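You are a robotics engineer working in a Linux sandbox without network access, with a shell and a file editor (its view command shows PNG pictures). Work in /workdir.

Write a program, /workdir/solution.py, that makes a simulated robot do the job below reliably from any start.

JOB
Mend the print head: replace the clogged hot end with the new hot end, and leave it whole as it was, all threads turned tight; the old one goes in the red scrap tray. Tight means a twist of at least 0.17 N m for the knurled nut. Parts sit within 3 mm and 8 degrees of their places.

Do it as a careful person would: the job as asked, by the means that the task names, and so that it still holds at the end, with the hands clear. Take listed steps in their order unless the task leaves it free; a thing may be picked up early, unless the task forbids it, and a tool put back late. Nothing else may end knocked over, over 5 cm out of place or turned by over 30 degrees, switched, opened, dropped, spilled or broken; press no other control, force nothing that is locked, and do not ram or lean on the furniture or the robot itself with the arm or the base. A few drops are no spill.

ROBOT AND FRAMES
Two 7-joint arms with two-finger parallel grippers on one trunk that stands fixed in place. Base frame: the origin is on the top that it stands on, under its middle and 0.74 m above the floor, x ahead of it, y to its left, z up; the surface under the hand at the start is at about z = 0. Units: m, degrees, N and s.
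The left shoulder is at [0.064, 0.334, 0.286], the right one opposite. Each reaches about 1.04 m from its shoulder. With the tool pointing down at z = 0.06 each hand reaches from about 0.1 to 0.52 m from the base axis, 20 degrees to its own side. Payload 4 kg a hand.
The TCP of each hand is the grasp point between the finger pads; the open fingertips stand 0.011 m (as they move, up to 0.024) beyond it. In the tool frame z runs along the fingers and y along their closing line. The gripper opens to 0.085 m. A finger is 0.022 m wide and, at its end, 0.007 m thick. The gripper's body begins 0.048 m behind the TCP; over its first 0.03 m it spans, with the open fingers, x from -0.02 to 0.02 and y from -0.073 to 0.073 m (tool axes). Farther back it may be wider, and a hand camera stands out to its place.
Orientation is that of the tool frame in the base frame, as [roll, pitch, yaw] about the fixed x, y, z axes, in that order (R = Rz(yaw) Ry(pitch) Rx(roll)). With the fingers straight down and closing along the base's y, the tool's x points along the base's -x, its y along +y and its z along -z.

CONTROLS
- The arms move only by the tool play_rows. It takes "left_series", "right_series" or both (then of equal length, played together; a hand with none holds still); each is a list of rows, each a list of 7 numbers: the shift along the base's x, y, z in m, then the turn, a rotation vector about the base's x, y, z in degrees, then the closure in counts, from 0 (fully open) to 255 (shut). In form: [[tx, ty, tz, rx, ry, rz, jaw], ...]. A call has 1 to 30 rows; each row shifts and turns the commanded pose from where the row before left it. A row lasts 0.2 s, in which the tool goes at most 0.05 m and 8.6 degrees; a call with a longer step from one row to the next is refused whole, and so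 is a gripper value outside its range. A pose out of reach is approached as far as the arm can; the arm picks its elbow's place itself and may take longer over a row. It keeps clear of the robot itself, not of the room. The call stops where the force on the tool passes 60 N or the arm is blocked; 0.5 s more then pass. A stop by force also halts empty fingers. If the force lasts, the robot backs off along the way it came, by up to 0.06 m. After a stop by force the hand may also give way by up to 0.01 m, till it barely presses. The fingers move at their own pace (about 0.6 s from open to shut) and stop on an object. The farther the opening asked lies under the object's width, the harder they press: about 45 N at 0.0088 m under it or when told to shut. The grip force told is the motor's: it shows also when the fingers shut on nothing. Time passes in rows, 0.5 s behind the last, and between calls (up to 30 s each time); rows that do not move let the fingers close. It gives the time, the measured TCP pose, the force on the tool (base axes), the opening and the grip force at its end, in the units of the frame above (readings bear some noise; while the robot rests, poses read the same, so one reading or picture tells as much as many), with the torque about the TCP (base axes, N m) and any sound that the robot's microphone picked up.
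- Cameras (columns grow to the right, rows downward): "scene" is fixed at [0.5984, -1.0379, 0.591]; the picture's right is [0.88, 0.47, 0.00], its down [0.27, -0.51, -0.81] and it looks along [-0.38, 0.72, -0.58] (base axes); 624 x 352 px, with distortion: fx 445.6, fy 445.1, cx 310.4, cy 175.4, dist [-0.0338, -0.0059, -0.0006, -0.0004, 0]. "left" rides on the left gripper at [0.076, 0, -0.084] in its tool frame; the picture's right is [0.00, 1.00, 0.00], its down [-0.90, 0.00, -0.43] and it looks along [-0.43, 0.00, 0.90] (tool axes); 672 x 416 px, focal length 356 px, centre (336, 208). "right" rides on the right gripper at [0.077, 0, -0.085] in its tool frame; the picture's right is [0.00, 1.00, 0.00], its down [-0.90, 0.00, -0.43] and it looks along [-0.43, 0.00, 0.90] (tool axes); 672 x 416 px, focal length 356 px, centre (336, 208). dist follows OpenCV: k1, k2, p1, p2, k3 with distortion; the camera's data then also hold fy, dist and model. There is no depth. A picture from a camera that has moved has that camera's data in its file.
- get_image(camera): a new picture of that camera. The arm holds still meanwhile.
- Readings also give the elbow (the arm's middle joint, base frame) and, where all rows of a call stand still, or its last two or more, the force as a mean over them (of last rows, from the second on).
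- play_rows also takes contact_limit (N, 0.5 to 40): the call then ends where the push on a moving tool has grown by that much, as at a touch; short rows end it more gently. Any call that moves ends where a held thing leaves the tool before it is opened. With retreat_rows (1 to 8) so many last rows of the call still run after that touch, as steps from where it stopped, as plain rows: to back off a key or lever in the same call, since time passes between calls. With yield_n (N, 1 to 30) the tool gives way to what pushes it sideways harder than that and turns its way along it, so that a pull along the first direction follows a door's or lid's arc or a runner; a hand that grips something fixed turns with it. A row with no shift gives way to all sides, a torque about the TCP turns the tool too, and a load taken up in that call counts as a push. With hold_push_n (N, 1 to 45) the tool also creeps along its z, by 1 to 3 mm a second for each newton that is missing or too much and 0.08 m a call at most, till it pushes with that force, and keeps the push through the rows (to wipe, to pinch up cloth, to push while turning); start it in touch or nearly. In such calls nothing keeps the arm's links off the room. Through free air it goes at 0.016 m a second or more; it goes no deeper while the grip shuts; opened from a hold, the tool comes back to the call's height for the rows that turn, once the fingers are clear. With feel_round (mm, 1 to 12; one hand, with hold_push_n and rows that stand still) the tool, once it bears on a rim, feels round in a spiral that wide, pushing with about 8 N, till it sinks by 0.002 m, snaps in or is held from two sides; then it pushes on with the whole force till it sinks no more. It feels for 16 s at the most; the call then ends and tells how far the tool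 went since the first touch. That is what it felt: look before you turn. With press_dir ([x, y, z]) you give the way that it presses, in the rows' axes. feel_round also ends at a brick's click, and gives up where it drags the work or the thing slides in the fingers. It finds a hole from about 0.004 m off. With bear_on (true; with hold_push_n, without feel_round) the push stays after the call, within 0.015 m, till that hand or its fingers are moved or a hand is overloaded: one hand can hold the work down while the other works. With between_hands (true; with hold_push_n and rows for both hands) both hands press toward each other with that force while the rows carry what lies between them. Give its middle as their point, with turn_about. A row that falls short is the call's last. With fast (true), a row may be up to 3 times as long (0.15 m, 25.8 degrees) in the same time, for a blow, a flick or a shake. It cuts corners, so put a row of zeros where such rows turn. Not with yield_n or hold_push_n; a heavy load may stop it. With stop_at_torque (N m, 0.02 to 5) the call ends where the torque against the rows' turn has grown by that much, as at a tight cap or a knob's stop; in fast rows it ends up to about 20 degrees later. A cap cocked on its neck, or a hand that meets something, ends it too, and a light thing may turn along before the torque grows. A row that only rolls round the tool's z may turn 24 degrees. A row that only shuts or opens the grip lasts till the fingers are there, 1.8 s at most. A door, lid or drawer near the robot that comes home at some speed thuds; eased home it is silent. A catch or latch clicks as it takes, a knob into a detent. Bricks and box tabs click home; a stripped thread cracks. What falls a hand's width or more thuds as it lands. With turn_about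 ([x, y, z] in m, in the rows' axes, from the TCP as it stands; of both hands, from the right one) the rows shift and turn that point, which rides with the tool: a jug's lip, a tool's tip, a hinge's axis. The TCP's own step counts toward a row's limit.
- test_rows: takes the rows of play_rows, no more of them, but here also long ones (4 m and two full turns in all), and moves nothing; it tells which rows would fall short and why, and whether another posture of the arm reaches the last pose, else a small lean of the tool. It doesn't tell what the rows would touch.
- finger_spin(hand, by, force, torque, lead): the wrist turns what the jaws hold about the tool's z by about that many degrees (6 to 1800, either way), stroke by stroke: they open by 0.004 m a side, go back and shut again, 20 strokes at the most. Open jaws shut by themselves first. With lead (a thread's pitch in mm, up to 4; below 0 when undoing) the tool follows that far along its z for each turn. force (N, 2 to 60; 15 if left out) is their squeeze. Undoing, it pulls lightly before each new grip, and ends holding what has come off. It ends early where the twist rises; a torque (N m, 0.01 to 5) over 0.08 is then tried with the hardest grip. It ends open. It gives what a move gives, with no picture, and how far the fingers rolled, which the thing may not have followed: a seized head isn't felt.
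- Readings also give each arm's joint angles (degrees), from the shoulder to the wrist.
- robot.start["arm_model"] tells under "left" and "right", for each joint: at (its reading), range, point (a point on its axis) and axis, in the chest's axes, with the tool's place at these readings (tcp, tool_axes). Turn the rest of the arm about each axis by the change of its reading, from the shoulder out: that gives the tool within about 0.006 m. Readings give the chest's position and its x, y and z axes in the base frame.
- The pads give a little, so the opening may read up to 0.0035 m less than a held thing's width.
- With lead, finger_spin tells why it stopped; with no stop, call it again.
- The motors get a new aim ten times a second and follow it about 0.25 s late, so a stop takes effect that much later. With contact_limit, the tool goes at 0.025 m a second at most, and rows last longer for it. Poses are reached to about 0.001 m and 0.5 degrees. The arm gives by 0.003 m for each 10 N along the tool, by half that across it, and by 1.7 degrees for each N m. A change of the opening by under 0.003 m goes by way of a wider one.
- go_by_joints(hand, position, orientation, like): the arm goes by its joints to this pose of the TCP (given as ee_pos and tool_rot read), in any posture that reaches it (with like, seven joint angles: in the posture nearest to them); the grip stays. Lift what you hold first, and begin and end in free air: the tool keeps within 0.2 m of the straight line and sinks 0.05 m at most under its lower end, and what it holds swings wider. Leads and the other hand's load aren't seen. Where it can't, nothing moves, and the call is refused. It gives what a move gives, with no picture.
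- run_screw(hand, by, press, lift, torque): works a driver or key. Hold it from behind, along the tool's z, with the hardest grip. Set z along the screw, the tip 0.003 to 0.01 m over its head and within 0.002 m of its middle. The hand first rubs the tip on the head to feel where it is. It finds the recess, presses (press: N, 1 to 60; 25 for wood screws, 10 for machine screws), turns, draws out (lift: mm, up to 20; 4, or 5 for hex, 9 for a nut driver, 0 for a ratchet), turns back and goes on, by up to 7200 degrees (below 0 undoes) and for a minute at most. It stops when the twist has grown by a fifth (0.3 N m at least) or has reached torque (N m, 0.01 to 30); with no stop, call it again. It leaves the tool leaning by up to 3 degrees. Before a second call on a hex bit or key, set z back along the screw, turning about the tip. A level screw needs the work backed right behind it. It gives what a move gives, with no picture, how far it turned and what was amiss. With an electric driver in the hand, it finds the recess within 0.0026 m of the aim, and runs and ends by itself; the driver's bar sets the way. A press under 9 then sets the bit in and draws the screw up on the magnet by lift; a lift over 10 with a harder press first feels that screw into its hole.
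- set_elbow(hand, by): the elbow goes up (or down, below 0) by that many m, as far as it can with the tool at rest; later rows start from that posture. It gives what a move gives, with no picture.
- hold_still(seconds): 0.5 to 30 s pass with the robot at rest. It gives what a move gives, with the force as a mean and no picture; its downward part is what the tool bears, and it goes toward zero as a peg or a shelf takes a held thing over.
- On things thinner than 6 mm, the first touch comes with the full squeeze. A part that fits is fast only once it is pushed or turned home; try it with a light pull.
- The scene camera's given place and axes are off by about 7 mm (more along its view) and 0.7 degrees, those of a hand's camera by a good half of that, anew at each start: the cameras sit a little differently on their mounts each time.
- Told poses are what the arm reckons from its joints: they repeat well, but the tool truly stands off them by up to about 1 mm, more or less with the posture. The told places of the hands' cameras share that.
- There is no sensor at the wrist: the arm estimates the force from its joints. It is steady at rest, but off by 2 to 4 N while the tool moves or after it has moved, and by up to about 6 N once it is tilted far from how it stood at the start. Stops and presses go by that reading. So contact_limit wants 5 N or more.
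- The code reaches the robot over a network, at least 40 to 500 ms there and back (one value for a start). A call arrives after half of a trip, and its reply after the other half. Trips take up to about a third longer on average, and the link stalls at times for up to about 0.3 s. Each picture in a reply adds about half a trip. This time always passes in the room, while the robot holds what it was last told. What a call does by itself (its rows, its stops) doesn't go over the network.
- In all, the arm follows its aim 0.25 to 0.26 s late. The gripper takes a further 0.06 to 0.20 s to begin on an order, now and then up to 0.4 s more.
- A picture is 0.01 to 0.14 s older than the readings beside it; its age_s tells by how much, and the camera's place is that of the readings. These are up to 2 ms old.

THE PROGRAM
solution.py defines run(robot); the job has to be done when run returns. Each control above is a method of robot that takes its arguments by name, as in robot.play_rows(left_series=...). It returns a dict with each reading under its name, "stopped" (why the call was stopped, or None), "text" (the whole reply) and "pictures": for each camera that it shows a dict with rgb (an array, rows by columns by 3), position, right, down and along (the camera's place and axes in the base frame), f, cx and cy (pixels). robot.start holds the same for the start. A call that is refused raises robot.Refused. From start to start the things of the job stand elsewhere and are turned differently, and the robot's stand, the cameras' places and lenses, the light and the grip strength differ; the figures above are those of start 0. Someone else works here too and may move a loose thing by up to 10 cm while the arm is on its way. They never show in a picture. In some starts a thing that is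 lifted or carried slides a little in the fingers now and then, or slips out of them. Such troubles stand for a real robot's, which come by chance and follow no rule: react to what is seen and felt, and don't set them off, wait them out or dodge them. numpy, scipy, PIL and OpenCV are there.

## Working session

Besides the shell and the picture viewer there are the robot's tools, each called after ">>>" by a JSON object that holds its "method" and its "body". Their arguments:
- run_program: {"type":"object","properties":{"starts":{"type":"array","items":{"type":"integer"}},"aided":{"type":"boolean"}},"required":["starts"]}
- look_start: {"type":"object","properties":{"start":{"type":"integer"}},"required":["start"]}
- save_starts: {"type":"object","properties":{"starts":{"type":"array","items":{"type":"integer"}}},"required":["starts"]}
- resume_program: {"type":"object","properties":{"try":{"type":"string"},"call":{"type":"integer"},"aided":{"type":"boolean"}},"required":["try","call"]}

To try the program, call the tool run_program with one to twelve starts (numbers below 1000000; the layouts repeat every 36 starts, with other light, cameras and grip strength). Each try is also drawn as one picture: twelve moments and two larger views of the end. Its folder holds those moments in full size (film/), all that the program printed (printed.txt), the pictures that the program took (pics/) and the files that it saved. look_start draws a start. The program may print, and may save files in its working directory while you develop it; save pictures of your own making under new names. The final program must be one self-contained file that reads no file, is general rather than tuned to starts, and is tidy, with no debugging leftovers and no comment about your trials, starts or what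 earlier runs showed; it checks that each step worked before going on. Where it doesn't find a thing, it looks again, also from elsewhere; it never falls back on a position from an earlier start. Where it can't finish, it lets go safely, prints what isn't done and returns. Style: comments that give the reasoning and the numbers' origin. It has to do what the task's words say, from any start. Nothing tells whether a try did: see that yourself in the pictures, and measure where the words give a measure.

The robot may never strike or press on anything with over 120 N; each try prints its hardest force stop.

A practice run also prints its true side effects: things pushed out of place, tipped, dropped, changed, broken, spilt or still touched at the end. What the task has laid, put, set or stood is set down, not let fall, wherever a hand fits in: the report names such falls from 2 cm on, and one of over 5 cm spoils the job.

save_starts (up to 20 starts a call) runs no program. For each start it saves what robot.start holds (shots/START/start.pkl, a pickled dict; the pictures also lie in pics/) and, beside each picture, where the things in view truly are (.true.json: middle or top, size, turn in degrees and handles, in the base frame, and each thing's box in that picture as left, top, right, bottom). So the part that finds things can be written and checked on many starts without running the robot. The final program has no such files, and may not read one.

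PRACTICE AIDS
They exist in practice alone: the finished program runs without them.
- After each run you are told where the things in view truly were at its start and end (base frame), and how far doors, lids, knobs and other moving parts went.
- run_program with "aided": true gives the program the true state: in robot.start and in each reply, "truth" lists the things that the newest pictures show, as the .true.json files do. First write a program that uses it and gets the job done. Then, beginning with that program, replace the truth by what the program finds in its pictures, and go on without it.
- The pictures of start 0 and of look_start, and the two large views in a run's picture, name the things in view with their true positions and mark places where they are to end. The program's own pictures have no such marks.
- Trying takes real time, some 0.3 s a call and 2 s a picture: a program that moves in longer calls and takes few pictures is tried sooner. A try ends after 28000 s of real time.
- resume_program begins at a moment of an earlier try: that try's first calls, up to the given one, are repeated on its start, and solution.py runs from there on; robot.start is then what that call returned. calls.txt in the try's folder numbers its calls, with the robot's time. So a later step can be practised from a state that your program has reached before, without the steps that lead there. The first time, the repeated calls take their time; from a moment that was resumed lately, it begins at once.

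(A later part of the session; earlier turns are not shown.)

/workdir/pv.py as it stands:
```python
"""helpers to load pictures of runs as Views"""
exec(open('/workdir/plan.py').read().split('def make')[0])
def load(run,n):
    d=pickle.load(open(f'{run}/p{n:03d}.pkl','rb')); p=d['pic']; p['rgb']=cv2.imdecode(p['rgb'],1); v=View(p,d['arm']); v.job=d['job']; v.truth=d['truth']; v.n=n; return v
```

View /workdir/v/m1.png

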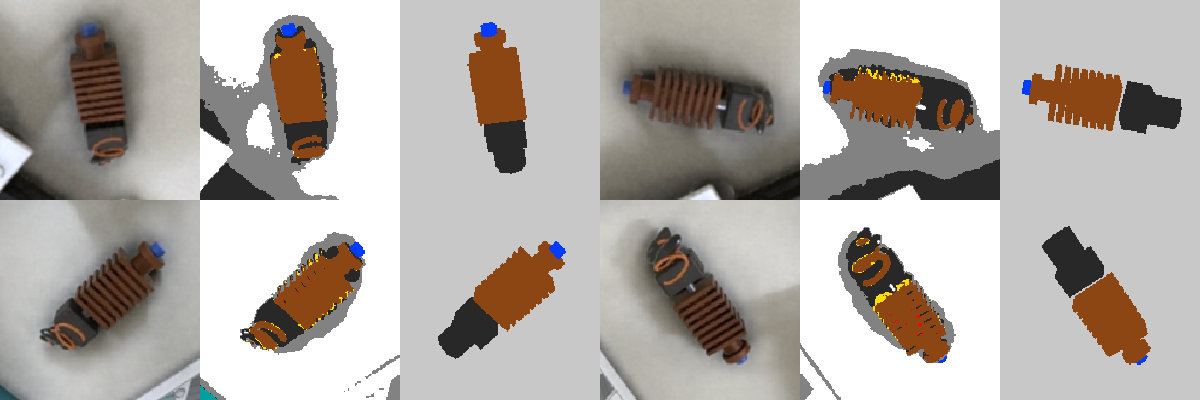

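```bash
cd /workdir && ls && wc -l src/*.py && cat mk.sh && cat o4.py
```

```text
cal0.pkl
cal1.pkl
dbg.py
dev.py
e1.py
e2.py
e3.py
e4.py
e5.py
e6.py
ex1.py
h1.py
h2.py
h3.py
ins.py
lg.sh
lib0.py
m1.py
m2.py
m3.py
m4.py
meas.py
mk.sh
mont.py
o111.py
o2.py
o3.py
o4.py
o44.py
o5.py
o84.py
pa.sh
pics
plan.py
pv.py
runs
sh.py
sh2.py
shots
solution.py
src
src_bak1
src_bak2
src_bak3
start0
sub.py
t1.py
t2.py
t3.py
t4.py
t5.py
t6.py
t7.py
t8.py
tab.py
th.py
v
wl.py
x1.py
x2.py
x3.py
x4.py
x5.py
xdrop.py
    99 src/10_geom.py
    95 src/20_models.py
    88 src/25_things.py
   299 src/30_vision.py
    75 src/35_survey.py
   209 src/40_arm.py
   249 src/45_room.py
   115 src/50_mover.py
   193 src/55_finder.py
   238 src/60_handler.py
   283 src/70_job.py
  1943 total
#!/bin/bash
# usage: mk.sh [extra files]   builds solution.py with the development hooks
cd /workdir; cat src/*.py dbg.py "$@" > solution.py; cd /tmp && python3 -c "import sys; sys.path.insert(0,'/workdir'); import solution"
"""replays logged examine calls"""
exec(open('pv.py').read())
names={'first nut':0,'second nut':1,'fan guard':2,'fan':3,'clamp':4,'clogged hot end':5,'new hot end':6}
import re
bf=best_first; B=[0]
def best_first(e):
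    r=bf(e)
    if r: B[0]=r[0][0]
    return r
for a in sys.argv[1:]:
    w=a.split(':'); r='runs/'+w[0].replace('_','_start'); n=int(w[1])
    m=re.search(r'examine p%d (.*) (True|False) (\S+) (\[[^\]]*\]).*(TRUE.*|unseen) cpu'%n,open(r+'/log.txt').read())
    vs=[load(r,n-i) for i in (2,1,0)]; job=vs[-1].job; p=job.room.parts[names[m[1]]]; pt=np.array(eval(m[4]))*MM
    job.finder.fan_label=np.ones(1009); it=itertools.cycle(vs); job.mover.look_at=lambda *a:next(it); lab=job.finder.by_label; L=[None]
    def by(*a): L[0]=B[0]; return lab(*a)
    job.finder.by_label=by
    t0=time.time(); ok=job.finder.examine(p,pt)
    print(a,m[1],m[3],'->',ok,'%.2f'%(L[0] or B[0]),*([(apply(p.pose,p.middle)*1000).round().astype(int).tolist(),'y%.0f t%.0f'%(bearing(p.pose[:,0]),tilt(p.pose))] if ok else []),m[5],'%.0fs'%(time.time()-t0),
      [round(float(np.percentile(fan_face(v,f,0,8),80)/np.median(fan_face(v,f,12,24))),1) for v in vs for f in [min((p.pose,p.flipped(p.pose)),key=tilt)]] if ok and p.shape is FAN else '',flush=True)
```

```bash
cd /workdir && cat src/10_geom.py src/20_models.py src/25_things.py
```

```text
import contextlib
import itertools

import cv2
import numpy as np
from scipy import ndimage
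from scipy.spatial import ConvexHull
from scipy.spatial.transform import Rotation

MM = 0.001
UP = np.array([0.0, 0.0, 1.0])


class Trouble(Exception):
    """A step did not work; the caller may try it again."""


class OutOfReach(Trouble):
    """A hand has no way to where it was wanted."""


# ---------------------------------------------------------------------------
# Poses: 4x4 matrices, metres and degrees
# ---------------------------------------------------------------------------

def shift(x=0.0, y=0.0, z=0.0):
    pose = np.eye(4)
    pose[:3, 3] = x, y, z
    return pose


def turn(x=0.0, y=0.0, z=0.0):
    """The turn by a rotation vector in degrees."""
    pose = np.eye(4)
    pose[:3, :3] = cv2.Rodrigues(np.radians([x, y, z]))[0]
    return pose


def nudge(six):
    """A small motion: three shifts in mm, then a rotation vector in degrees."""
    pose = turn(*six[3:])
    pose[:3, 3] = np.asarray(six[:3]) * MM
    return pose


def inverse(pose):
    return np.linalg.inv(pose)


def apply(pose, points):
    """Points moved by a pose, or by each of a stack of poses."""
    if pose.ndim > 2:
        return points @ pose[..., :3, :3].swapaxes(-1, -2) + pose[..., None, :3, 3]
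    return points @ pose[:3, :3].T + pose[:3, 3]


def raised(pose, by):
    return shift(z=by) @ pose


def at_height(pose, z):
    return raised(pose, z - pose[2, 3])


def turn_between(a, b):
    """Rotation vector (base axes, degrees) that takes pose a's axes to b's."""
    return Rotation.from_matrix(b[:3, :3] @ a[:3, :3].T).as_rotvec(degrees=True)


def wrap(degrees, period=360.0):
    return (degrees + period / 2) % period - period / 2


def bearing(vector):
    return np.degrees(np.arctan2(vector[1], vector[0]))


def tilt(pose):
    """Angle of a pose's z axis from straight up."""
    return np.degrees(np.arccos(np.clip(pose[2, 2], -1, 1)))


def apart(a, b):
    """Level distance between poses."""
    return np.linalg.norm(a[..., :2, 3] - b[..., :2, 3], axis=-1)


def angle_between(a, b):
    return np.degrees(np.arccos(np.clip(((a * b)[..., :3, :3].sum(axis=(-1, -2)) - 1) / 2, -1, 1)))


def unit(vectors):
    return vectors / (np.linalg.norm(vectors, axis=-1, keepdims=True) + 1e-12)


def best_first(entries):
    return sorted(entries, key=lambda entry: -entry[0])


# ---------------------------------------------------------------------------
# Shapes. Sizes are in mm, measured in the hand cameras' pictures.
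# ---------------------------------------------------------------------------

def rectangle(x0, x1, y0, y1):
    return np.array([[x0, y0], [x1, y0], [x1, y1], [x0, y1]], float)


def circle(radius, x=0.0, y=0.0, corners=24):
    angles = np.arange(corners) * 2 * np.pi / corners
    return np.c_[x + radius * np.cos(angles), y + radius * np.sin(angles)]


def edge_samples(a, b, face_a, face_b, smooth=False):
    """Rows of (point, direction, the two faces' normals, smooth), 1.5 mm apart."""
    count = int(np.clip(np.linalg.norm(b - a) / (1.5 * MM), 1, 36))
    points = a + np.outer((np.arange(count) + 0.5) / count, b - a)
    return np.c_[points, np.tile([*unit(b - a), *face_a, *face_b, smooth], (count, 1))]


class Prism:
    """An anticlockwise outline drawn out from low to high along an axis.

    The outline is in (x, y) for the axis z and in (x, z) for the axis y. A prism
    that is not sharp hides what is behind it but offers no edges to fit.
    """

    def __init__(self, colour, outline, low, high, axis='z', sharp=True):
        order = [0, 1, 2] if axis == 'z' else [0, 2, 1]
        count = len(outline)
        ends = [np.c_[outline, np.full(count, h)][:, order] * MM for h in (low, high)]
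        step = np.roll(outline, -1, axis=0) - outline
        walls = unit(np.c_[step[:, 1], -step[:, 0], np.zeros(count)][:, order])
        cap = UP[order]
        self.colour = colour
        self.corners = np.vstack(ends)
        self.planes = np.unique(ConvexHull(self.corners).equations.round(7), axis=0)
        self.edges = []
        for i in range(count if sharp else 0):
            j = (i + 1) % count
            self.edges += [
                edge_samples(ends[0][i], ends[0][j], walls[i], -cap),
                edge_samples(ends[1][i], ends[1][j], walls[i], cap),
                edge_samples(ends[0][j], ends[1][j], walls[i], walls[j], walls[i] @ walls[j] > 0.8)]

    def hides(self, eye, points):
        """Whether the sight lines to the points pass through it, 0.2 mm deep or more."""
        normals = self.planes[:, :3]
        height = points @ normals.T + self.planes[:, 3] + 0.2 * MM
        climb = (eye - points) @ normals.T
        cut = -height / np.where(np.abs(climb) < 1e-12, 1e-12, climb)
        enters = np.where(climb < 0, cut, 0).max(axis=1)
        leaves = np.where(climb >= 0, cut, 1).min(axis=1)
        return enters < leaves


def mark(outline, z, facing=1):
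    """Edges of a hole, ring or label on a level face."""
    points = np.c_[outline, np.full(len(outline), z)] * MM
    return [edge_samples(a, b, facing * UP, facing * UP)
            for a, b in zip(points, np.roll(points, -1, axis=0))]


class Shape:
    """A rigid thing made of prisms, with marks on its faces."""

    def __init__(self, prisms, marks=()):
        self.prisms = prisms
        self.edges = np.vstack([e for p in prisms for e in p.edges] + [e for m in marks for e in m])
        self.corners = np.vstack([p.corners for p in prisms])
        self.splits = np.cumsum([len(p.corners) for p in prisms])[:-1]
        self.lows = np.array([p.corners.min(axis=0) for p in prisms])
        self.highs = np.array([p.corners.max(axis=0) for p in prisms])
        self.low, self.high = self.lows.min(axis=0), self.highs.max(axis=0)

    def far_to_near(self, eye):
        """The prisms' order for painting: upward if they are a stack, else by distance."""
        middles = (self.lows + self.highs) / 2
        if np.ptp(middles[:, 2]) > 5 * MM:
            return np.argsort(-np.abs(middles[:, 2] - eye[2]))
        return np.argsort(-np.linalg.norm(middles - eye, axis=1))

    def hides(self, eye, points):
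        return np.any([p.hides(eye, points) for p in self.prisms], axis=0)

    def visible_edges(self, eye):
        """Points and directions of the edges seen from the eye, all in its own frame."""
        sight = eye - self.edges[:, :3]
        front_a = (sight * self.edges[:, 6:9]).sum(axis=1) > 0
        front_b = (sight * self.edges[:, 9:12]).sum(axis=1) > 0
        edges = self.edges[np.where(self.edges[:, 12] > 0, front_a != front_b, front_a | front_b)]
        edges = edges[~self.hides(eye, edges[:, :3])]
        return edges[:, :3], edges[:, 3:6]


ANY, PALE, DARK, YELLOW, TEAL, BLUE, RED, BROWN = range(1, 9)


def square(half):
    return rectangle(-half, half, -half, half)


def hot_end_shape(fin_colour, block_colour, nozzle):
    """Origin under the middle of the eight fins; the nozzle points along -y."""
    fins = [Prism(fin_colour, rectangle(-11, 11, y - 1.05, y + 1.05), 0, 16)
            for y in range(-14, 15, 4)]
    return Shape(fins + [
        Prism(fin_colour, circle(5, 0, 8, 12), -15, 15, 'y', sharp=False),
        Prism(fin_colour, circle(5, 0, 8, 12), 15, 21.8, 'y'),
        Prism(fin_colour, circle(7, 0, 8), 21.8, 25.4, 'y'),
        Prism(BLUE, circle(3.3, 0, 8, 12), 25.4, 29.3, 'y'),
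        Prism(block_colour, rectangle(-9.4, 9.4, -31.3, -19.9), 1, 15),
        nozzle])


STUDS = [(-20, -20), (20, 20)]
CORNER_HOLES = [circle(3, x, y, 12) for x in (-20, 20) for y in (-20, 20)]

NEW_HOT_END = hot_end_shape(RED, BLUE, Prism(ANY, circle(3.5, 0, 8, 6), -38, -31.3, 'y', sharp=False))
OLD_HOT_END = hot_end_shape(BROWN, DARK, Prism(DARK, circle(7.5, 0, 8, 8), -45, -31.3, 'y', sharp=False))
NUT = Shape([Prism(YELLOW, circle(12.1), 4.8, 13.3), Prism(YELLOW, circle(5.5), 0, 4.8),
             Prism(None, circle(5.5), 13.3, 14, sharp=False)],
            [mark(circle(2.95), 14), mark(circle(2.95), 0, -1)])
GUARD = Shape([Prism(YELLOW, square(25), 0, 9)],
              [mark(outline, z, facing) for z, facing in ((9, 1), (0, -1))
               for outline in CORNER_HOLES + [circle(22.1, corners=60)]])
FAN = Shape([Prism(DARK, square(24.9), 0, 15)] + [Prism(ANY, circle(11), z, z + 0.1, sharp=False) for z in (0, 14.9)],
            [mark(outline, z, facing) for z, facing in ((15, 1), (0, -1))
             for outline in CORNER_HOLES + [circle(23.1, corners=60), circle(10.1, corners=40)]])
# The clamp is a bridge: two cheeks and two cross pieces with a window between them.
CLAMP = Shape([Prism(None, np.array([[-25.9, 0], [-15.5, 0], [-15.5, 16.5], [15.5, 16.5], [15.5, 0],
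                                     [25.9, 0], [25.9, 22], [-25.9, 22]]), -25.9, 25.9, 'y')]
              + [Prism(TEAL, rectangle(x, x + 10.4, -25.9, 25.9), 0, 22, sharp=False) for x in (-25.9, 15.5)]
              + [Prism(TEAL, rectangle(-15.5, 15.5, y, y + 14.9), 16.5, 22, sharp=False) for y in (-25.9, 11)],
              [mark(rectangle(-15.4, 15.4, -11, 11), 22), mark(rectangle(-15.4, 15.4, -11, 11), 16.5, -1)]
              + [mark(circle(3.2, *stud, 12), z, facing) for stud in STUDS for z, facing in ((22, 1), (0, -1))])
TRAY = Shape([Prism(RED, rectangle(-49, 49, -64, 64), 0, 22)])
TRAY_FLOOR = 4 * MM

# Heights of the parts' undersides in the assembled head, and of the studs' tips.
HOT_END_Z, CLAMP_Z, FAN_Z, GUARD_Z, NUT_Z, STUD_TIP_Z = 36, 36, 58, 73, 82, 92

# The head's frame lies on the table under its middle, x along the rail. Only what
# looks the same after half a turn is modelled; the old hot end tells the way round.
CARRIAGE_PRISMS = ([Prism(DARK, rectangle(x, x + 88, -9.8, 9.8), 3, 23) for x in (-130, 42)]
                   + [Prism(ANY, rectangle(-42, 42, -50, 50), 26, 30, sharp=False),
                      Prism(TEAL, square(26), 30, CLAMP_Z)])
BOLTS = [mark(circle(3.6, x, y, 12), 33.7) for x in (-33.8, 33.8) for y in (-22, 22)]
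CARRIAGE = Shape(CARRIAGE_PRISMS, BOLTS)
HEAD = Shape(CARRIAGE_PRISMS
             + [Prism(TEAL, square(26), CLAMP_Z, FAN_Z, sharp=False),
                Prism(DARK, square(25), FAN_Z, GUARD_Z, sharp=False),
                Prism(YELLOW, square(25), GUARD_Z, NUT_Z)]
             + [Prism(YELLOW, circle(12.1, *stud), NUT_Z + 4.8, NUT_Z + 13.3) for stud in STUDS],
             BOLTS + [mark(outline, NUT_Z) for outline in CORNER_HOLES + [circle(22.1, corners=60)]]
             + [mark(circle(2.95, *stud, 12), NUT_Z + 14) for stud in STUDS])
STUD_SHAPE = Shape([Prism(ANY, circle(2.5, *stud, 8), CLAMP_Z, STUD_TIP_Z) for stud in STUDS])

# The leaflet is an A3 sheet that leans back; its frame is the middle of its foot.
SHEET = Shape([Prism(ANY, rectangle(-210, 210, 0, 297), -4, 0)])
SHEET_LEAN = turn(x=62)


def tip_reach(opening):
    """How far the fingertips stand beyond the TCP: they swing on links of 57 mm."""
    return np.sqrt(0.05715 ** 2 - (opening / 2 - 0.0052) ** 2) - 0.0325


def finger_prisms(outline, inner, outer, sharp=True):
    return [Prism(ANY, outline, inner, outer, 'y', sharp), Prism(ANY, outline, -outer, -inner, 'y', sharp)]


def finger_shape(opening):
    """The two pads in the tool's frame, exactly, and roughly the links behind them."""
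    tip, gap = tip_reach(opening) / MM, opening / 2 / MM
    pad = np.array([[-10.9, -37.4], [10.9, -37.4], [10.9, -4.2], [9.7, -1.2],
                    [6.7, 0], [-6.7, 0], [-9.7, -1.2], [-10.9, -4.2]]) + [0, tip]
    return Shape(finger_prisms(pad, gap, gap + 6.7)
                 + finger_prisms(rectangle(-8, 8, tip - 40, tip - 9), gap + 7, gap + 14, False)
                 + finger_prisms(rectangle(-14, 14, tip - 70, tip - 43), gap + 1, gap + 26, False)
                 + finger_prisms(rectangle(-14, 14, tip - 70, tip - 46), gap + 26, gap + 60, False))
```

```bash
cd /workdir && cat src/25_things.py | head -5; ls -la src; ls -la e*.py; ls runs | tail -20
```

```text
ANY, PALE, DARK, YELLOW, TEAL, BLUE, RED, BROWN = range(1, 9)


def square(half):
    return rectangle(-half, half, -half, half)
total 132
drwxr-xr-x  2 agent agent  4096 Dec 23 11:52 .
drwxr-xr-x 11 agent agent  4096 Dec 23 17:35 ..
-rw-r--r--  1 agent agent  2393 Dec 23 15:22 10_geom.py
-rw-r--r--  1 agent agent  4356 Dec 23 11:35 20_models.py
-rw-r--r--  1 agent agent  5086 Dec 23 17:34 25_things.py
-rw-r--r--  1 agent agent 15408 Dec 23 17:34 30_vision.py
-rw-r--r--  1 agent agent  4105 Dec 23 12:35 35_survey.py
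-rw-r--r--  1 agent agent 10653 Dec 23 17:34 40_arm.py
-rw-r--r--  1 agent agent 14565 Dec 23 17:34 45_room.py
-rw-r--r--  1 agent agent  6425 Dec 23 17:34 50_mover.py
-rw-r--r--  1 agent agent 10557 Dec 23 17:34 55_finder.py
-rw-r--r--  1 agent agent 13079 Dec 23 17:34 60_handler.py
-rw-r--r--  1 agent agent 13868 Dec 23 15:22 70_job.py
-rw-r--r-- 1 agent agent 13890 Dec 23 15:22 e1.py
-rw-r--r-- 1 agent agent  8875 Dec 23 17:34 e2.py
-rw-r--r-- 1 agent agent  2031 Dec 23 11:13 e3.py
-rw-r--r-- 1 agent agent   293 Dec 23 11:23 e4.py
-rw-r--r-- 1 agent agent  1467 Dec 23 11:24 e5.py
-rw-r--r-- 1 agent agent  1044 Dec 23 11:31 e6.py
-rw-r--r-- 1 agent agent   624 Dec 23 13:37 ex1.py
023_start44
023_start48
023_start75
023_start77
023_start80
023_start84
023_start88
024_start0
025_start0
025_start1
025_start10
025_start12
025_start14
025_start17
025_start22
025_start3
025_start31
025_start4
025_start5
025_start7
```

```bash
cd /workdir && cat src/30_vision.py src/35_survey.py
```

```text
# ---------------------------------------------------------------------------
# Seeing: colours find a thing roughly, edges place it to a fraction of a pixel
# ---------------------------------------------------------------------------

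def sample(image, uv):
    """Bilinear values at a two-dimensional array of pixel places."""
    return cv2.remap(image, uv.astype(np.float32), None, cv2.INTER_LINEAR, borderMode=cv2.BORDER_REPLICATE)


def grown(mask, pixels):
    return cv2.dilate(mask.astype(np.uint8), np.ones((2 * pixels + 1,) * 2, np.uint8)) > 0


def told_camera(picture):
    pose = shift(*picture['position'])
    pose[:3, :3] = Rotation.from_matrix(np.c_[picture['right'], picture['down'], picture['along']]).as_matrix()
    return pose


class View:
    """One picture with its camera, balanced so that the table is white."""

    def __init__(self, picture, arm=None):
        self.focal = np.array([picture['f'], picture.get('fy', picture['f'])])
        self.centre = np.array([picture['cx'], picture['cy']]) - 0.5
        rgb = np.ascontiguousarray(picture['rgb'])
        if picture.get('dist') is not None:
            lens = np.array([[self.focal[0], 0, self.centre[0]], [0, self.focal[1], self.centre[1]], [0, 0, 1]])
            straight = cv2.initUndistortRectifyMap(lens, np.asarray(picture['dist'], float), None, lens,
                                                   rgb.shape[1::-1], cv2.CV_32FC2)[0]
            rgb = sample(rgb, straight)
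        self.size = np.array(rgb.shape[1::-1])
        # Table, walls and floor are all pale and fill the brighter half of every picture.
        pixels = rgb[::4, ::4].reshape(-1, 3)
        white = np.median(pixels[pixels.min(axis=1) >= np.percentile(pixels.min(axis=1), 50)], axis=0)
        self.image = cv2.GaussianBlur((rgb / np.maximum(white, 1)).astype(np.float32), (0, 0), 0.7)
        self.colours = self._colours()
        self.dim = (self.colours == DARK) & (self.image.max(axis=2) > 0.33)    # a shadow, or a sheen on black
        # A hand's camera is placed by the tool's reading and the mount as last measured.
        self.arm, self.told = arm, told_camera(picture)
        self.fingers = np.zeros(self.colours.shape, bool)
        if arm:
            self.tool, self.opening = arm.pose, arm.opening
            self.mask_fingers()

    def mask_fingers(self):
        self.fingers = grown(self.cover(finger_shape(self.opening), self.tool), 4)

    def _colours(self):
        hue, saturation, value = cv2.split(cv2.cvtColor(self.image, cv2.COLOR_RGB2HSV))
        colours = np.where(value < 0.55, DARK, PALE).astype(np.uint8)
        vivid = (saturation > 0.36) & (saturation * value > 0.07)
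        for colour, low, high in ((RED, -25, 7), (BROWN, 7, 26), (YELLOW, 26, 80),
                                  (TEAL, 160, 205), (BLUE, 205, 250)):
            colours[vivid & ((hue - low) % 360 < high - low)] = colour
        return colours

    @property
    def camera(self):
        return self.tool @ self.arm.mount if self.arm else self.told

    def project(self, points, camera=None):
        local = apply(inverse(self.camera if camera is None else camera), points)
        return local[..., :2] / np.maximum(local[..., 2:], 0.01) * self.focal + self.centre

    def on_level(self, uv, z):
        """Where the sight line through a pixel meets a level plane."""
        camera = self.camera
        ray = camera[:3, :3] @ np.r_[(uv - self.centre) / self.focal, 1]
        return camera[:3, 3] + ray * (z - camera[2, 3]) / min(ray[2], -0.05)

    def shows(self, uv, hidden):
        """Which pixel places are in the picture and not hidden."""
        inside = np.all((uv > 3) & (uv < self.size - 4), axis=-1)
        index = np.where(inside[..., None], uv + 0.5, 0).astype(int)
        return inside & ~hidden[index[..., 1], index[..., 0]]

    def paint(self, shape, pose):
        """The colours that a shape would show, far prisms first; 0 beside it."""
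        canvas = np.zeros(self.colours.shape, np.uint8)
        camera = inverse(pose) @ self.camera
        uv = np.clip(self.project(shape.corners, camera) * 8, -1e5, 1e5).astype(np.int32)
        outlines = np.split(uv, shape.splits)
        for i in shape.far_to_near(camera[:3, 3]):
            if shape.prisms[i].colour:
                cv2.fillConvexPoly(canvas, cv2.convexHull(outlines[i]), shape.prisms[i].colour, shift=3)
        return canvas

    def cover(self, shape, pose):
        return self.paint(shape, pose) > 0

    def overlap(self, shape, pose, hidden):
        """From 0 to 1, how well the colours on and round a shape agree with it."""
        canvas = self.paint(shape, pose)
        left, top, width, height = cv2.boundingRect(canvas)
        rim = max(2, min(width, height) // 7)
        window = np.s_[max(top - rim, 0):top + height + rim, max(left - rim, 0):left + width + rim]
        canvas, colours = canvas[window], self.colours[window]
        counted = (~hidden[window] | (canvas == colours)) & ~self.fingers[window]
        counted &= grown(canvas, rim) & (canvas != ANY)
        table = np.bincount(canvas[counted] * 9 + colours[counted], minlength=81).reshape(9, 9)
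        # A pale table round a thing says nothing against the thing's own pale patches.
        table[0, PALE] = 0
        painted, agreed = table.sum(axis=1)[PALE:], np.diag(table)[PALE:]
        if painted.sum() < max(12, 0.4 * np.count_nonzero(canvas > ANY)):
            return 0.0
        union = painted + table.sum(axis=0)[PALE:] - agreed
        return float(np.average(agreed / np.maximum(union, 1), weights=np.sqrt(painted)))

    def patches(self, colours, hidden, z):
        """Middle (on the level z) and area (m^2) of each patch of these colours."""
        mask = (np.isin(self.colours, colours) & ~hidden).astype(np.uint8)
        mask = cv2.morphologyEx(mask, cv2.MORPH_OPEN, np.ones((2, 2), np.uint8))
        gap = int(np.clip(0.005 * self.focal[0] / self.camera[2, 3], 1, 11)) | 1
        mask = cv2.morphologyEx(mask, cv2.MORPH_CLOSE, np.ones((gap, gap), np.uint8))
        _, _, stats, middles = cv2.connectedComponentsWithStats(mask)
        for pixels, uv in zip(stats[1:, cv2.CC_STAT_AREA], middles[1:]):
            if pixels >= 12:
                point = self.on_level(uv, z)
                yield point, pixels * (apply(inverse(self.camera), point)[2] / self.focal[0]) ** 2

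    def edge_pixels(self, shape, pose, camera, hidden):
        """A shape's visible edge points, their pixel places and their normals there."""
        camera = inverse(pose) @ camera
        points, along = shape.visible_edges(camera[:3, 3])
        uv = self.project(points, camera)
        tangents = unit(self.project(points + along * 1e-4, camera) - uv)
        shown = self.shows(uv, hidden)
        return points[shown], uv[shown], tangents[shown, ::-1] * [-1, 1]

    def nearest_edges(self, uv, normals, reach):
        """Offset along each normal to the nearest clear edge; NaN where there is none."""
        if not len(uv):
            return np.zeros(0)
        steps = np.arange(-reach - 1, reach + 1.01, 0.5)
        line = uv[:, None] + steps[:, None] * normals[:, None]
        beside = (normals[:, ::-1] * [-1.5, 1.5])[:, None]
        profile = sum(sample(self.image, line + k * beside) for k in (-1, 0, 1)) / 3
        slope = np.linalg.norm(profile[:, 2:] - profile[:, :-2], axis=2)
        before, peak, after, steps = slope[:, :-2], slope[:, 1:-1], slope[:, 2:], steps[2:-2]
        merit = np.where((peak >= before) & (peak > after) & (peak > 0.03),
                         np.sqrt(peak) * np.exp(-0.5 * (steps / (0.6 * reach)) ** 2), 0)
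        best = np.arange(len(uv)), merit.argmax(axis=1)
        bend = np.minimum(before[best] - 2 * peak[best] + after[best], -1e-9)
        return np.where(merit[best] > 0, steps[best[1]] + 0.25 * (before[best] - after[best]) / bend, np.nan)

    def support(self, shape, pose, hidden):
        """The share of a shape's visible edges that the picture has within a pixel."""
        _, uv, normals = self.edge_pixels(shape, pose, self.camera, hidden)
        offsets = np.nan_to_num(self.nearest_edges(uv, normals, 2), nan=9)
        return float(np.exp(-(offsets / 1.0) ** 2).sum() / max(len(uv), 20))


def fit_edges(arrange, spread, reaches=(5, 3.5, 2.5, 2, 2)):
    """The numbers for which modelled edges lie best on the pictures' edges.

    arrange(numbers) lists (view, shape, pose, camera, hidden); spread is how far from
    zero each number is expected. Gauss-Newton steps, with stray edges weighed down.
    """
    spread = np.asarray(spread, float)
    numbers = np.zeros(len(spread))
    for reach in reaches:
        varied = [arrange(numbers + step) for step in np.eye(len(spread)) * 0.01]
        slopes, offsets = [], []
        for i, (view, shape, pose, camera, hidden) in enumerate(arrange(numbers)):
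            points, uv, normals = view.edge_pixels(shape, pose, camera, hidden)
            offset = view.nearest_edges(uv, normals, reach)
            found = ~np.isnan(offset)
            moved = [view.project(apply(v[i][2], points), v[i][3]) - uv for v in varied]
            slopes.append(np.einsum('kni,ni->nk', moved, normals)[found] / 0.01)
            offsets.append(offset[found])
        slopes, offsets = np.vstack(slopes), np.concatenate(offsets)
        change = np.zeros(len(spread))
        for _ in range(4):
            # Neighbouring points share their errors, so each counts as a quarter.
            weights = 0.25 / (1 + ((offsets - slopes @ change) / (0.3 * reach)) ** 2)
            change = np.linalg.solve(slopes.T * weights @ slopes + np.diag(spread ** -2),
                                     slopes.T @ (weights * offsets) - numbers / spread ** 2)
        numbers = numbers + change
    return numbers


def moved_about(pivot, six, pose):
    """A pose after a small motion that is given in the axes of, and about, a pivot."""
    return pivot @ nudge(six) @ inverse(pivot) @ pose


def fit_pose(sights, shape, pose, spread, pivot=None):
    """A pose refined on the edges in (view, hidden) pairs."""
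    pivot = shift(*pose[:3, 3]) if pivot is None else pivot
    six = fit_edges(lambda six: [(view, shape, moved_about(pivot, six, pose), view.camera, hidden)
                                 for view, hidden in sights], spread)
    return moved_about(pivot, six, pose)


def climb(merit, pose, steps, pivot=None, halvings=3):
    """Pattern search from a pose for a better merit; steps of 0 are left out."""
    pivot = shift(*pose[:3, 3]) if pivot is None else pivot
    moves = [sign * step for step in np.diag(np.asarray(steps, float)) if step.any() for sign in (1, -1)]
    six, best = np.zeros(6), merit(pose)
    for scale in 0.5 ** np.arange(halvings + 1):
        for _ in range(8):
            before = best
            for move in moves:
                value = merit(moved_about(pivot, six + scale * move, pose))
                if value > best:
                    six, best = six + scale * move, value
            if best == before:
                break
    return best, moved_about(pivot, six, pose)


def lying(shape, attitude, middle, floor=0.0):
    """The pose of a shape that lies on a floor in this attitude, its middle over a point."""
    corners = apply(attitude, shape.corners)
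    centre = apply(attitude, (shape.low + shape.high) / 2)
    return shift(middle[0] - centre[0], middle[1] - centre[1], floor - corners[:, 2].min()) @ attitude


def find_by_colour(view, hidden, shape, colours, attitudes):
    """(overlap, pose) for each patch of about the shape's size that is mostly in view, the best first."""
    size = np.sort(shape.high - shape.low)
    found = []
    for point, area in view.patches(colours, hidden, size[0] / 2):
        if 0.25 * size[0] * size[1] < area < 3 * size[1] * size[2]:
            found.append(best_attitude(view, hidden, shape, [lying(shape, attitude, point) for attitude in attitudes]))
    return best_first((overlap, pose) for overlap, pose in found
                      if view.shows(view.project(apply(pose, shape.corners)), view.fingers).mean() > 0.6)


def best_attitude(view, hidden, shape, poses):
    """(overlap, pose): the likeliest of the poses are shifted and turned to their best."""
    def merit(pose):
        return view.overlap(shape, pose, hidden)
    return best_first(climb(merit, pose, [4, 4, 0, 0, 0, 6]) for pose in sorted(poses, key=merit)[-4:])[0]


def rough_mount(views):
    """A hand camera's mount, to about a millimetre, from where the pads show.

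    The mounts differ by some 4 mm across the view and over a centimetre along it, so
    all such shifts are tried for the one that lays the pads' edges on strong slopes.
    """
    first = views[0]
    mount = inverse(first.tool) @ first.told
    nothing = np.zeros_like(first.fingers)
    points, _, normals = first.edge_pixels(finger_shape(first.opening), np.eye(4), mount, nothing)
    across, along = np.arange(-11, 11.1, 0.75), np.arange(-24, 24.1, 1.5)
    shifts = np.array(list(itertools.product(across, across, along))) * MM
    slopes = [np.dstack(np.gradient(cv2.GaussianBlur(view.image.mean(axis=2), (0, 0), 1.2))[::-1])
              for view in views]
    merits = []
    for some in np.array_split(shifts, 10):
        uv = first.project(apply(inverse(mount), points) - some[:, None], np.eye(4))
        merits.append(sum(np.sqrt(np.abs((sample(slope, uv) * normals).sum(axis=2))).mean(axis=1)
                          for slope in slopes))
    return mount @ shift(*shifts[np.concatenate(merits).argmax()])


def calibrate(arm, views, head=None):
    """Measures the camera's mount on the pads and, if given, on the head, whose pose it returns."""
    mount = arm.mount

    def arrange(numbers):
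        sights = []
        for view in views:
            camera = view.tool @ mount @ nudge(numbers[:6])
            sights.append((view, pads[view], view.tool, camera, np.zeros_like(view.fingers)))
            if head is not None:
                sights.append((view, HEAD, head @ nudge(numbers[6:]), camera, view.fingers))
        return sights

    pads = {view: finger_shape(view.opening) for view in views}
    numbers = fit_edges(arrange, [3, 3, 3, 0.3, 0.3, 0.3, 5, 5, 1, 0.01, 0.01, 3])
    arm.mount = mount @ nudge(numbers[:6])
    for view in views:
        view.mask_fingers()
    return None if head is None else head @ nudge(numbers[6:])


def find_heads(views):
    """Poses of what may be the head, the best first: it has a yellow top and is in the robot's reach."""
    found = []
    for view in views:
        for point, area in view.patches([YELLOW], view.fingers, NUT_Z * MM):
            if 0.0006 < area < 0.008 and point[0] > 0.1 and np.hypot(*point[:2]) < 0.7:
                poses = [shift(*point[:2]) @ turn(z=yaw) for yaw in range(0, 180, 10)]
                found.append(best_attitude(view, view.fingers, HEAD, poses))
    return [pose for overlap, pose in best_first(found) if overlap > 0.5]


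def nozzle_brightness(views, head):
    """How bright it is where the old hot end's black nozzle would stick out of the head."""
    points = np.array(list(itertools.product((-3, 0, 3), range(-42, -31, 2), [47]))) * MM
    return np.median(np.concatenate([
        sample(view.image.mean(axis=2), view.project(apply(head, points))[None])[0]
        [~HEAD.hides(apply(inverse(head), view.camera[:3, 3]), points)] for view in views]))


# How dark the leaflet's print is, in tenths, in cells of 15 mm.
LEAFLET_PRINT = np.float32([['.123456789'.index(cell) for cell in row] for row in '''
    1233321233331.........111111 121111.121111221...112112222
    12.....12..13541..1444112353 .1.....1....111.....11111222
    .1..............12.....12111 124451....451...5661..155521
    ...13421.3641..15661..267511 .....123435421323541..145311
    .......223443232444214455521 .........1124511122432345331
    12...1121..1341...1112223331 12...2431..155.......111111.
    ............................ ...............1252.........
    ..1662...1.23.25673..2134211 ..2661..14.11...235424356442
    ..1442...3441....112111221.1 124553.114552...11111111...1
    24555314455531111111211111.1 2222222223332222333333332222'''.split()])


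def print_likeness(view, poses, cell):
    """For each pose of the leaflet, its print's correlation with the view, times the share seen."""
    x, y = np.meshgrid(np.arange(-210, 210, cell) + cell / 2, np.arange(300, 0, -cell) - cell / 2)
    printed = cv2.resize(LEAFLET_PRINT, x.shape[::-1], interpolation=cv2.INTER_AREA).ravel()
    points = apply(poses @ SHEET_LEAN, np.c_[x.ravel(), y.ravel(), np.zeros(x.size)] * MM)
    distance = np.linalg.norm(points.mean(axis=(0, 1)) - view.camera[:3, 3])
    blurred = cv2.GaussianBlur(view.image.min(axis=2), (0, 0), 0.3 * cell * MM * view.focal[0] / distance)
    uv = view.project(points)
    shown = view.shows(uv, view.fingers)
    seen, printed = (unit(shown * (dark - np.sum(dark * shown, 1, keepdims=True) / (shown.sum(1)[:, None] + 1e-6)))
                     for dark in (-sample(blurred, uv), printed))
    return (seen * printed).sum(axis=1) * shown.mean(axis=1)


def find_leaflet(views, near):
    """(likeness, pose) of the leaflet within 0.4 m of a point: a coarse search, then fine ones."""
    def best_round(pose, offsets, yaws, cell):
        poses = pose @ np.array([shift(x, y) for x in offsets for y in offsets])
        for yaw in yaws:
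            likeness = sum(print_likeness(view, poses @ turn(z=yaw), cell) for view in views)
            yield likeness.max(), poses[likeness.argmax()] @ turn(z=yaw)

    coarse = best_first(best_round(shift(*near[:2]), np.linspace(-0.4, 0.4, 41), range(0, 360, 10), 30))
    return best_first(entry for _, pose in coarse[:4]
                      for entry in best_round(pose, np.linspace(-0.02, 0.02, 9), range(-8, 9, 2), 15))[0]


class BareTable:
    """Where the views show bare table round the head.

    The table is pale and smooth. The floor beyond its edge is pale too, but speckled.
    The robot is as white as the table, so sight lines through its posts do not count.
    """
    CELL, RADIUS = 0.003, 0.36

    def __init__(self, views, head, posts):
        steps = np.arange(-self.RADIUS, self.RADIUS + self.CELL, self.CELL)
        x, y = np.meshgrid(steps, steps)
        self.grid = np.dstack([x, y, 0 * x]) + head[:3, 3] * [1, 1, 0]
        bare, seen = np.zeros((2, *x.shape))
        for view in views:
            fine, coarse = (cv2.GaussianBlur(view.image.mean(axis=2), (0, 0), sigma) for sigma in (0.8, 2.5))
            rough = cv2.blur(np.abs(fine - coarse), (9, 9))
            plain = (view.colours == PALE) & (rough < max(0.012, 3 * np.percentile(rough, 25)))
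            uv = view.project(self.grid)
            shown = view.shows(uv, view.fingers)
            for on_the_way in np.linspace(self.grid, view.camera[:3, 3], 20, endpoint=False):
                shown &= np.min(list(distances(posts, on_the_way)), axis=0) > 0
            bare += shown * sample(plain.astype(np.float32), uv)
            seen += shown
        self.margins = ndimage.distance_transform_edt((bare > 0.3 * seen) & (np.hypot(x, y) < self.RADIUS)) * self.CELL

    def margin(self, points):
        """How far bare table extends round each point."""
        cells = ((points - self.grid[0, 0]) / self.CELL).round().astype(int).clip(0, len(self.grid) - 1)
        return self.margins[cells[..., 1], cells[..., 0]]

    def places(self):
        return self.grid[::6, ::6][self.margins[::6, ::6] > 0.012]
```

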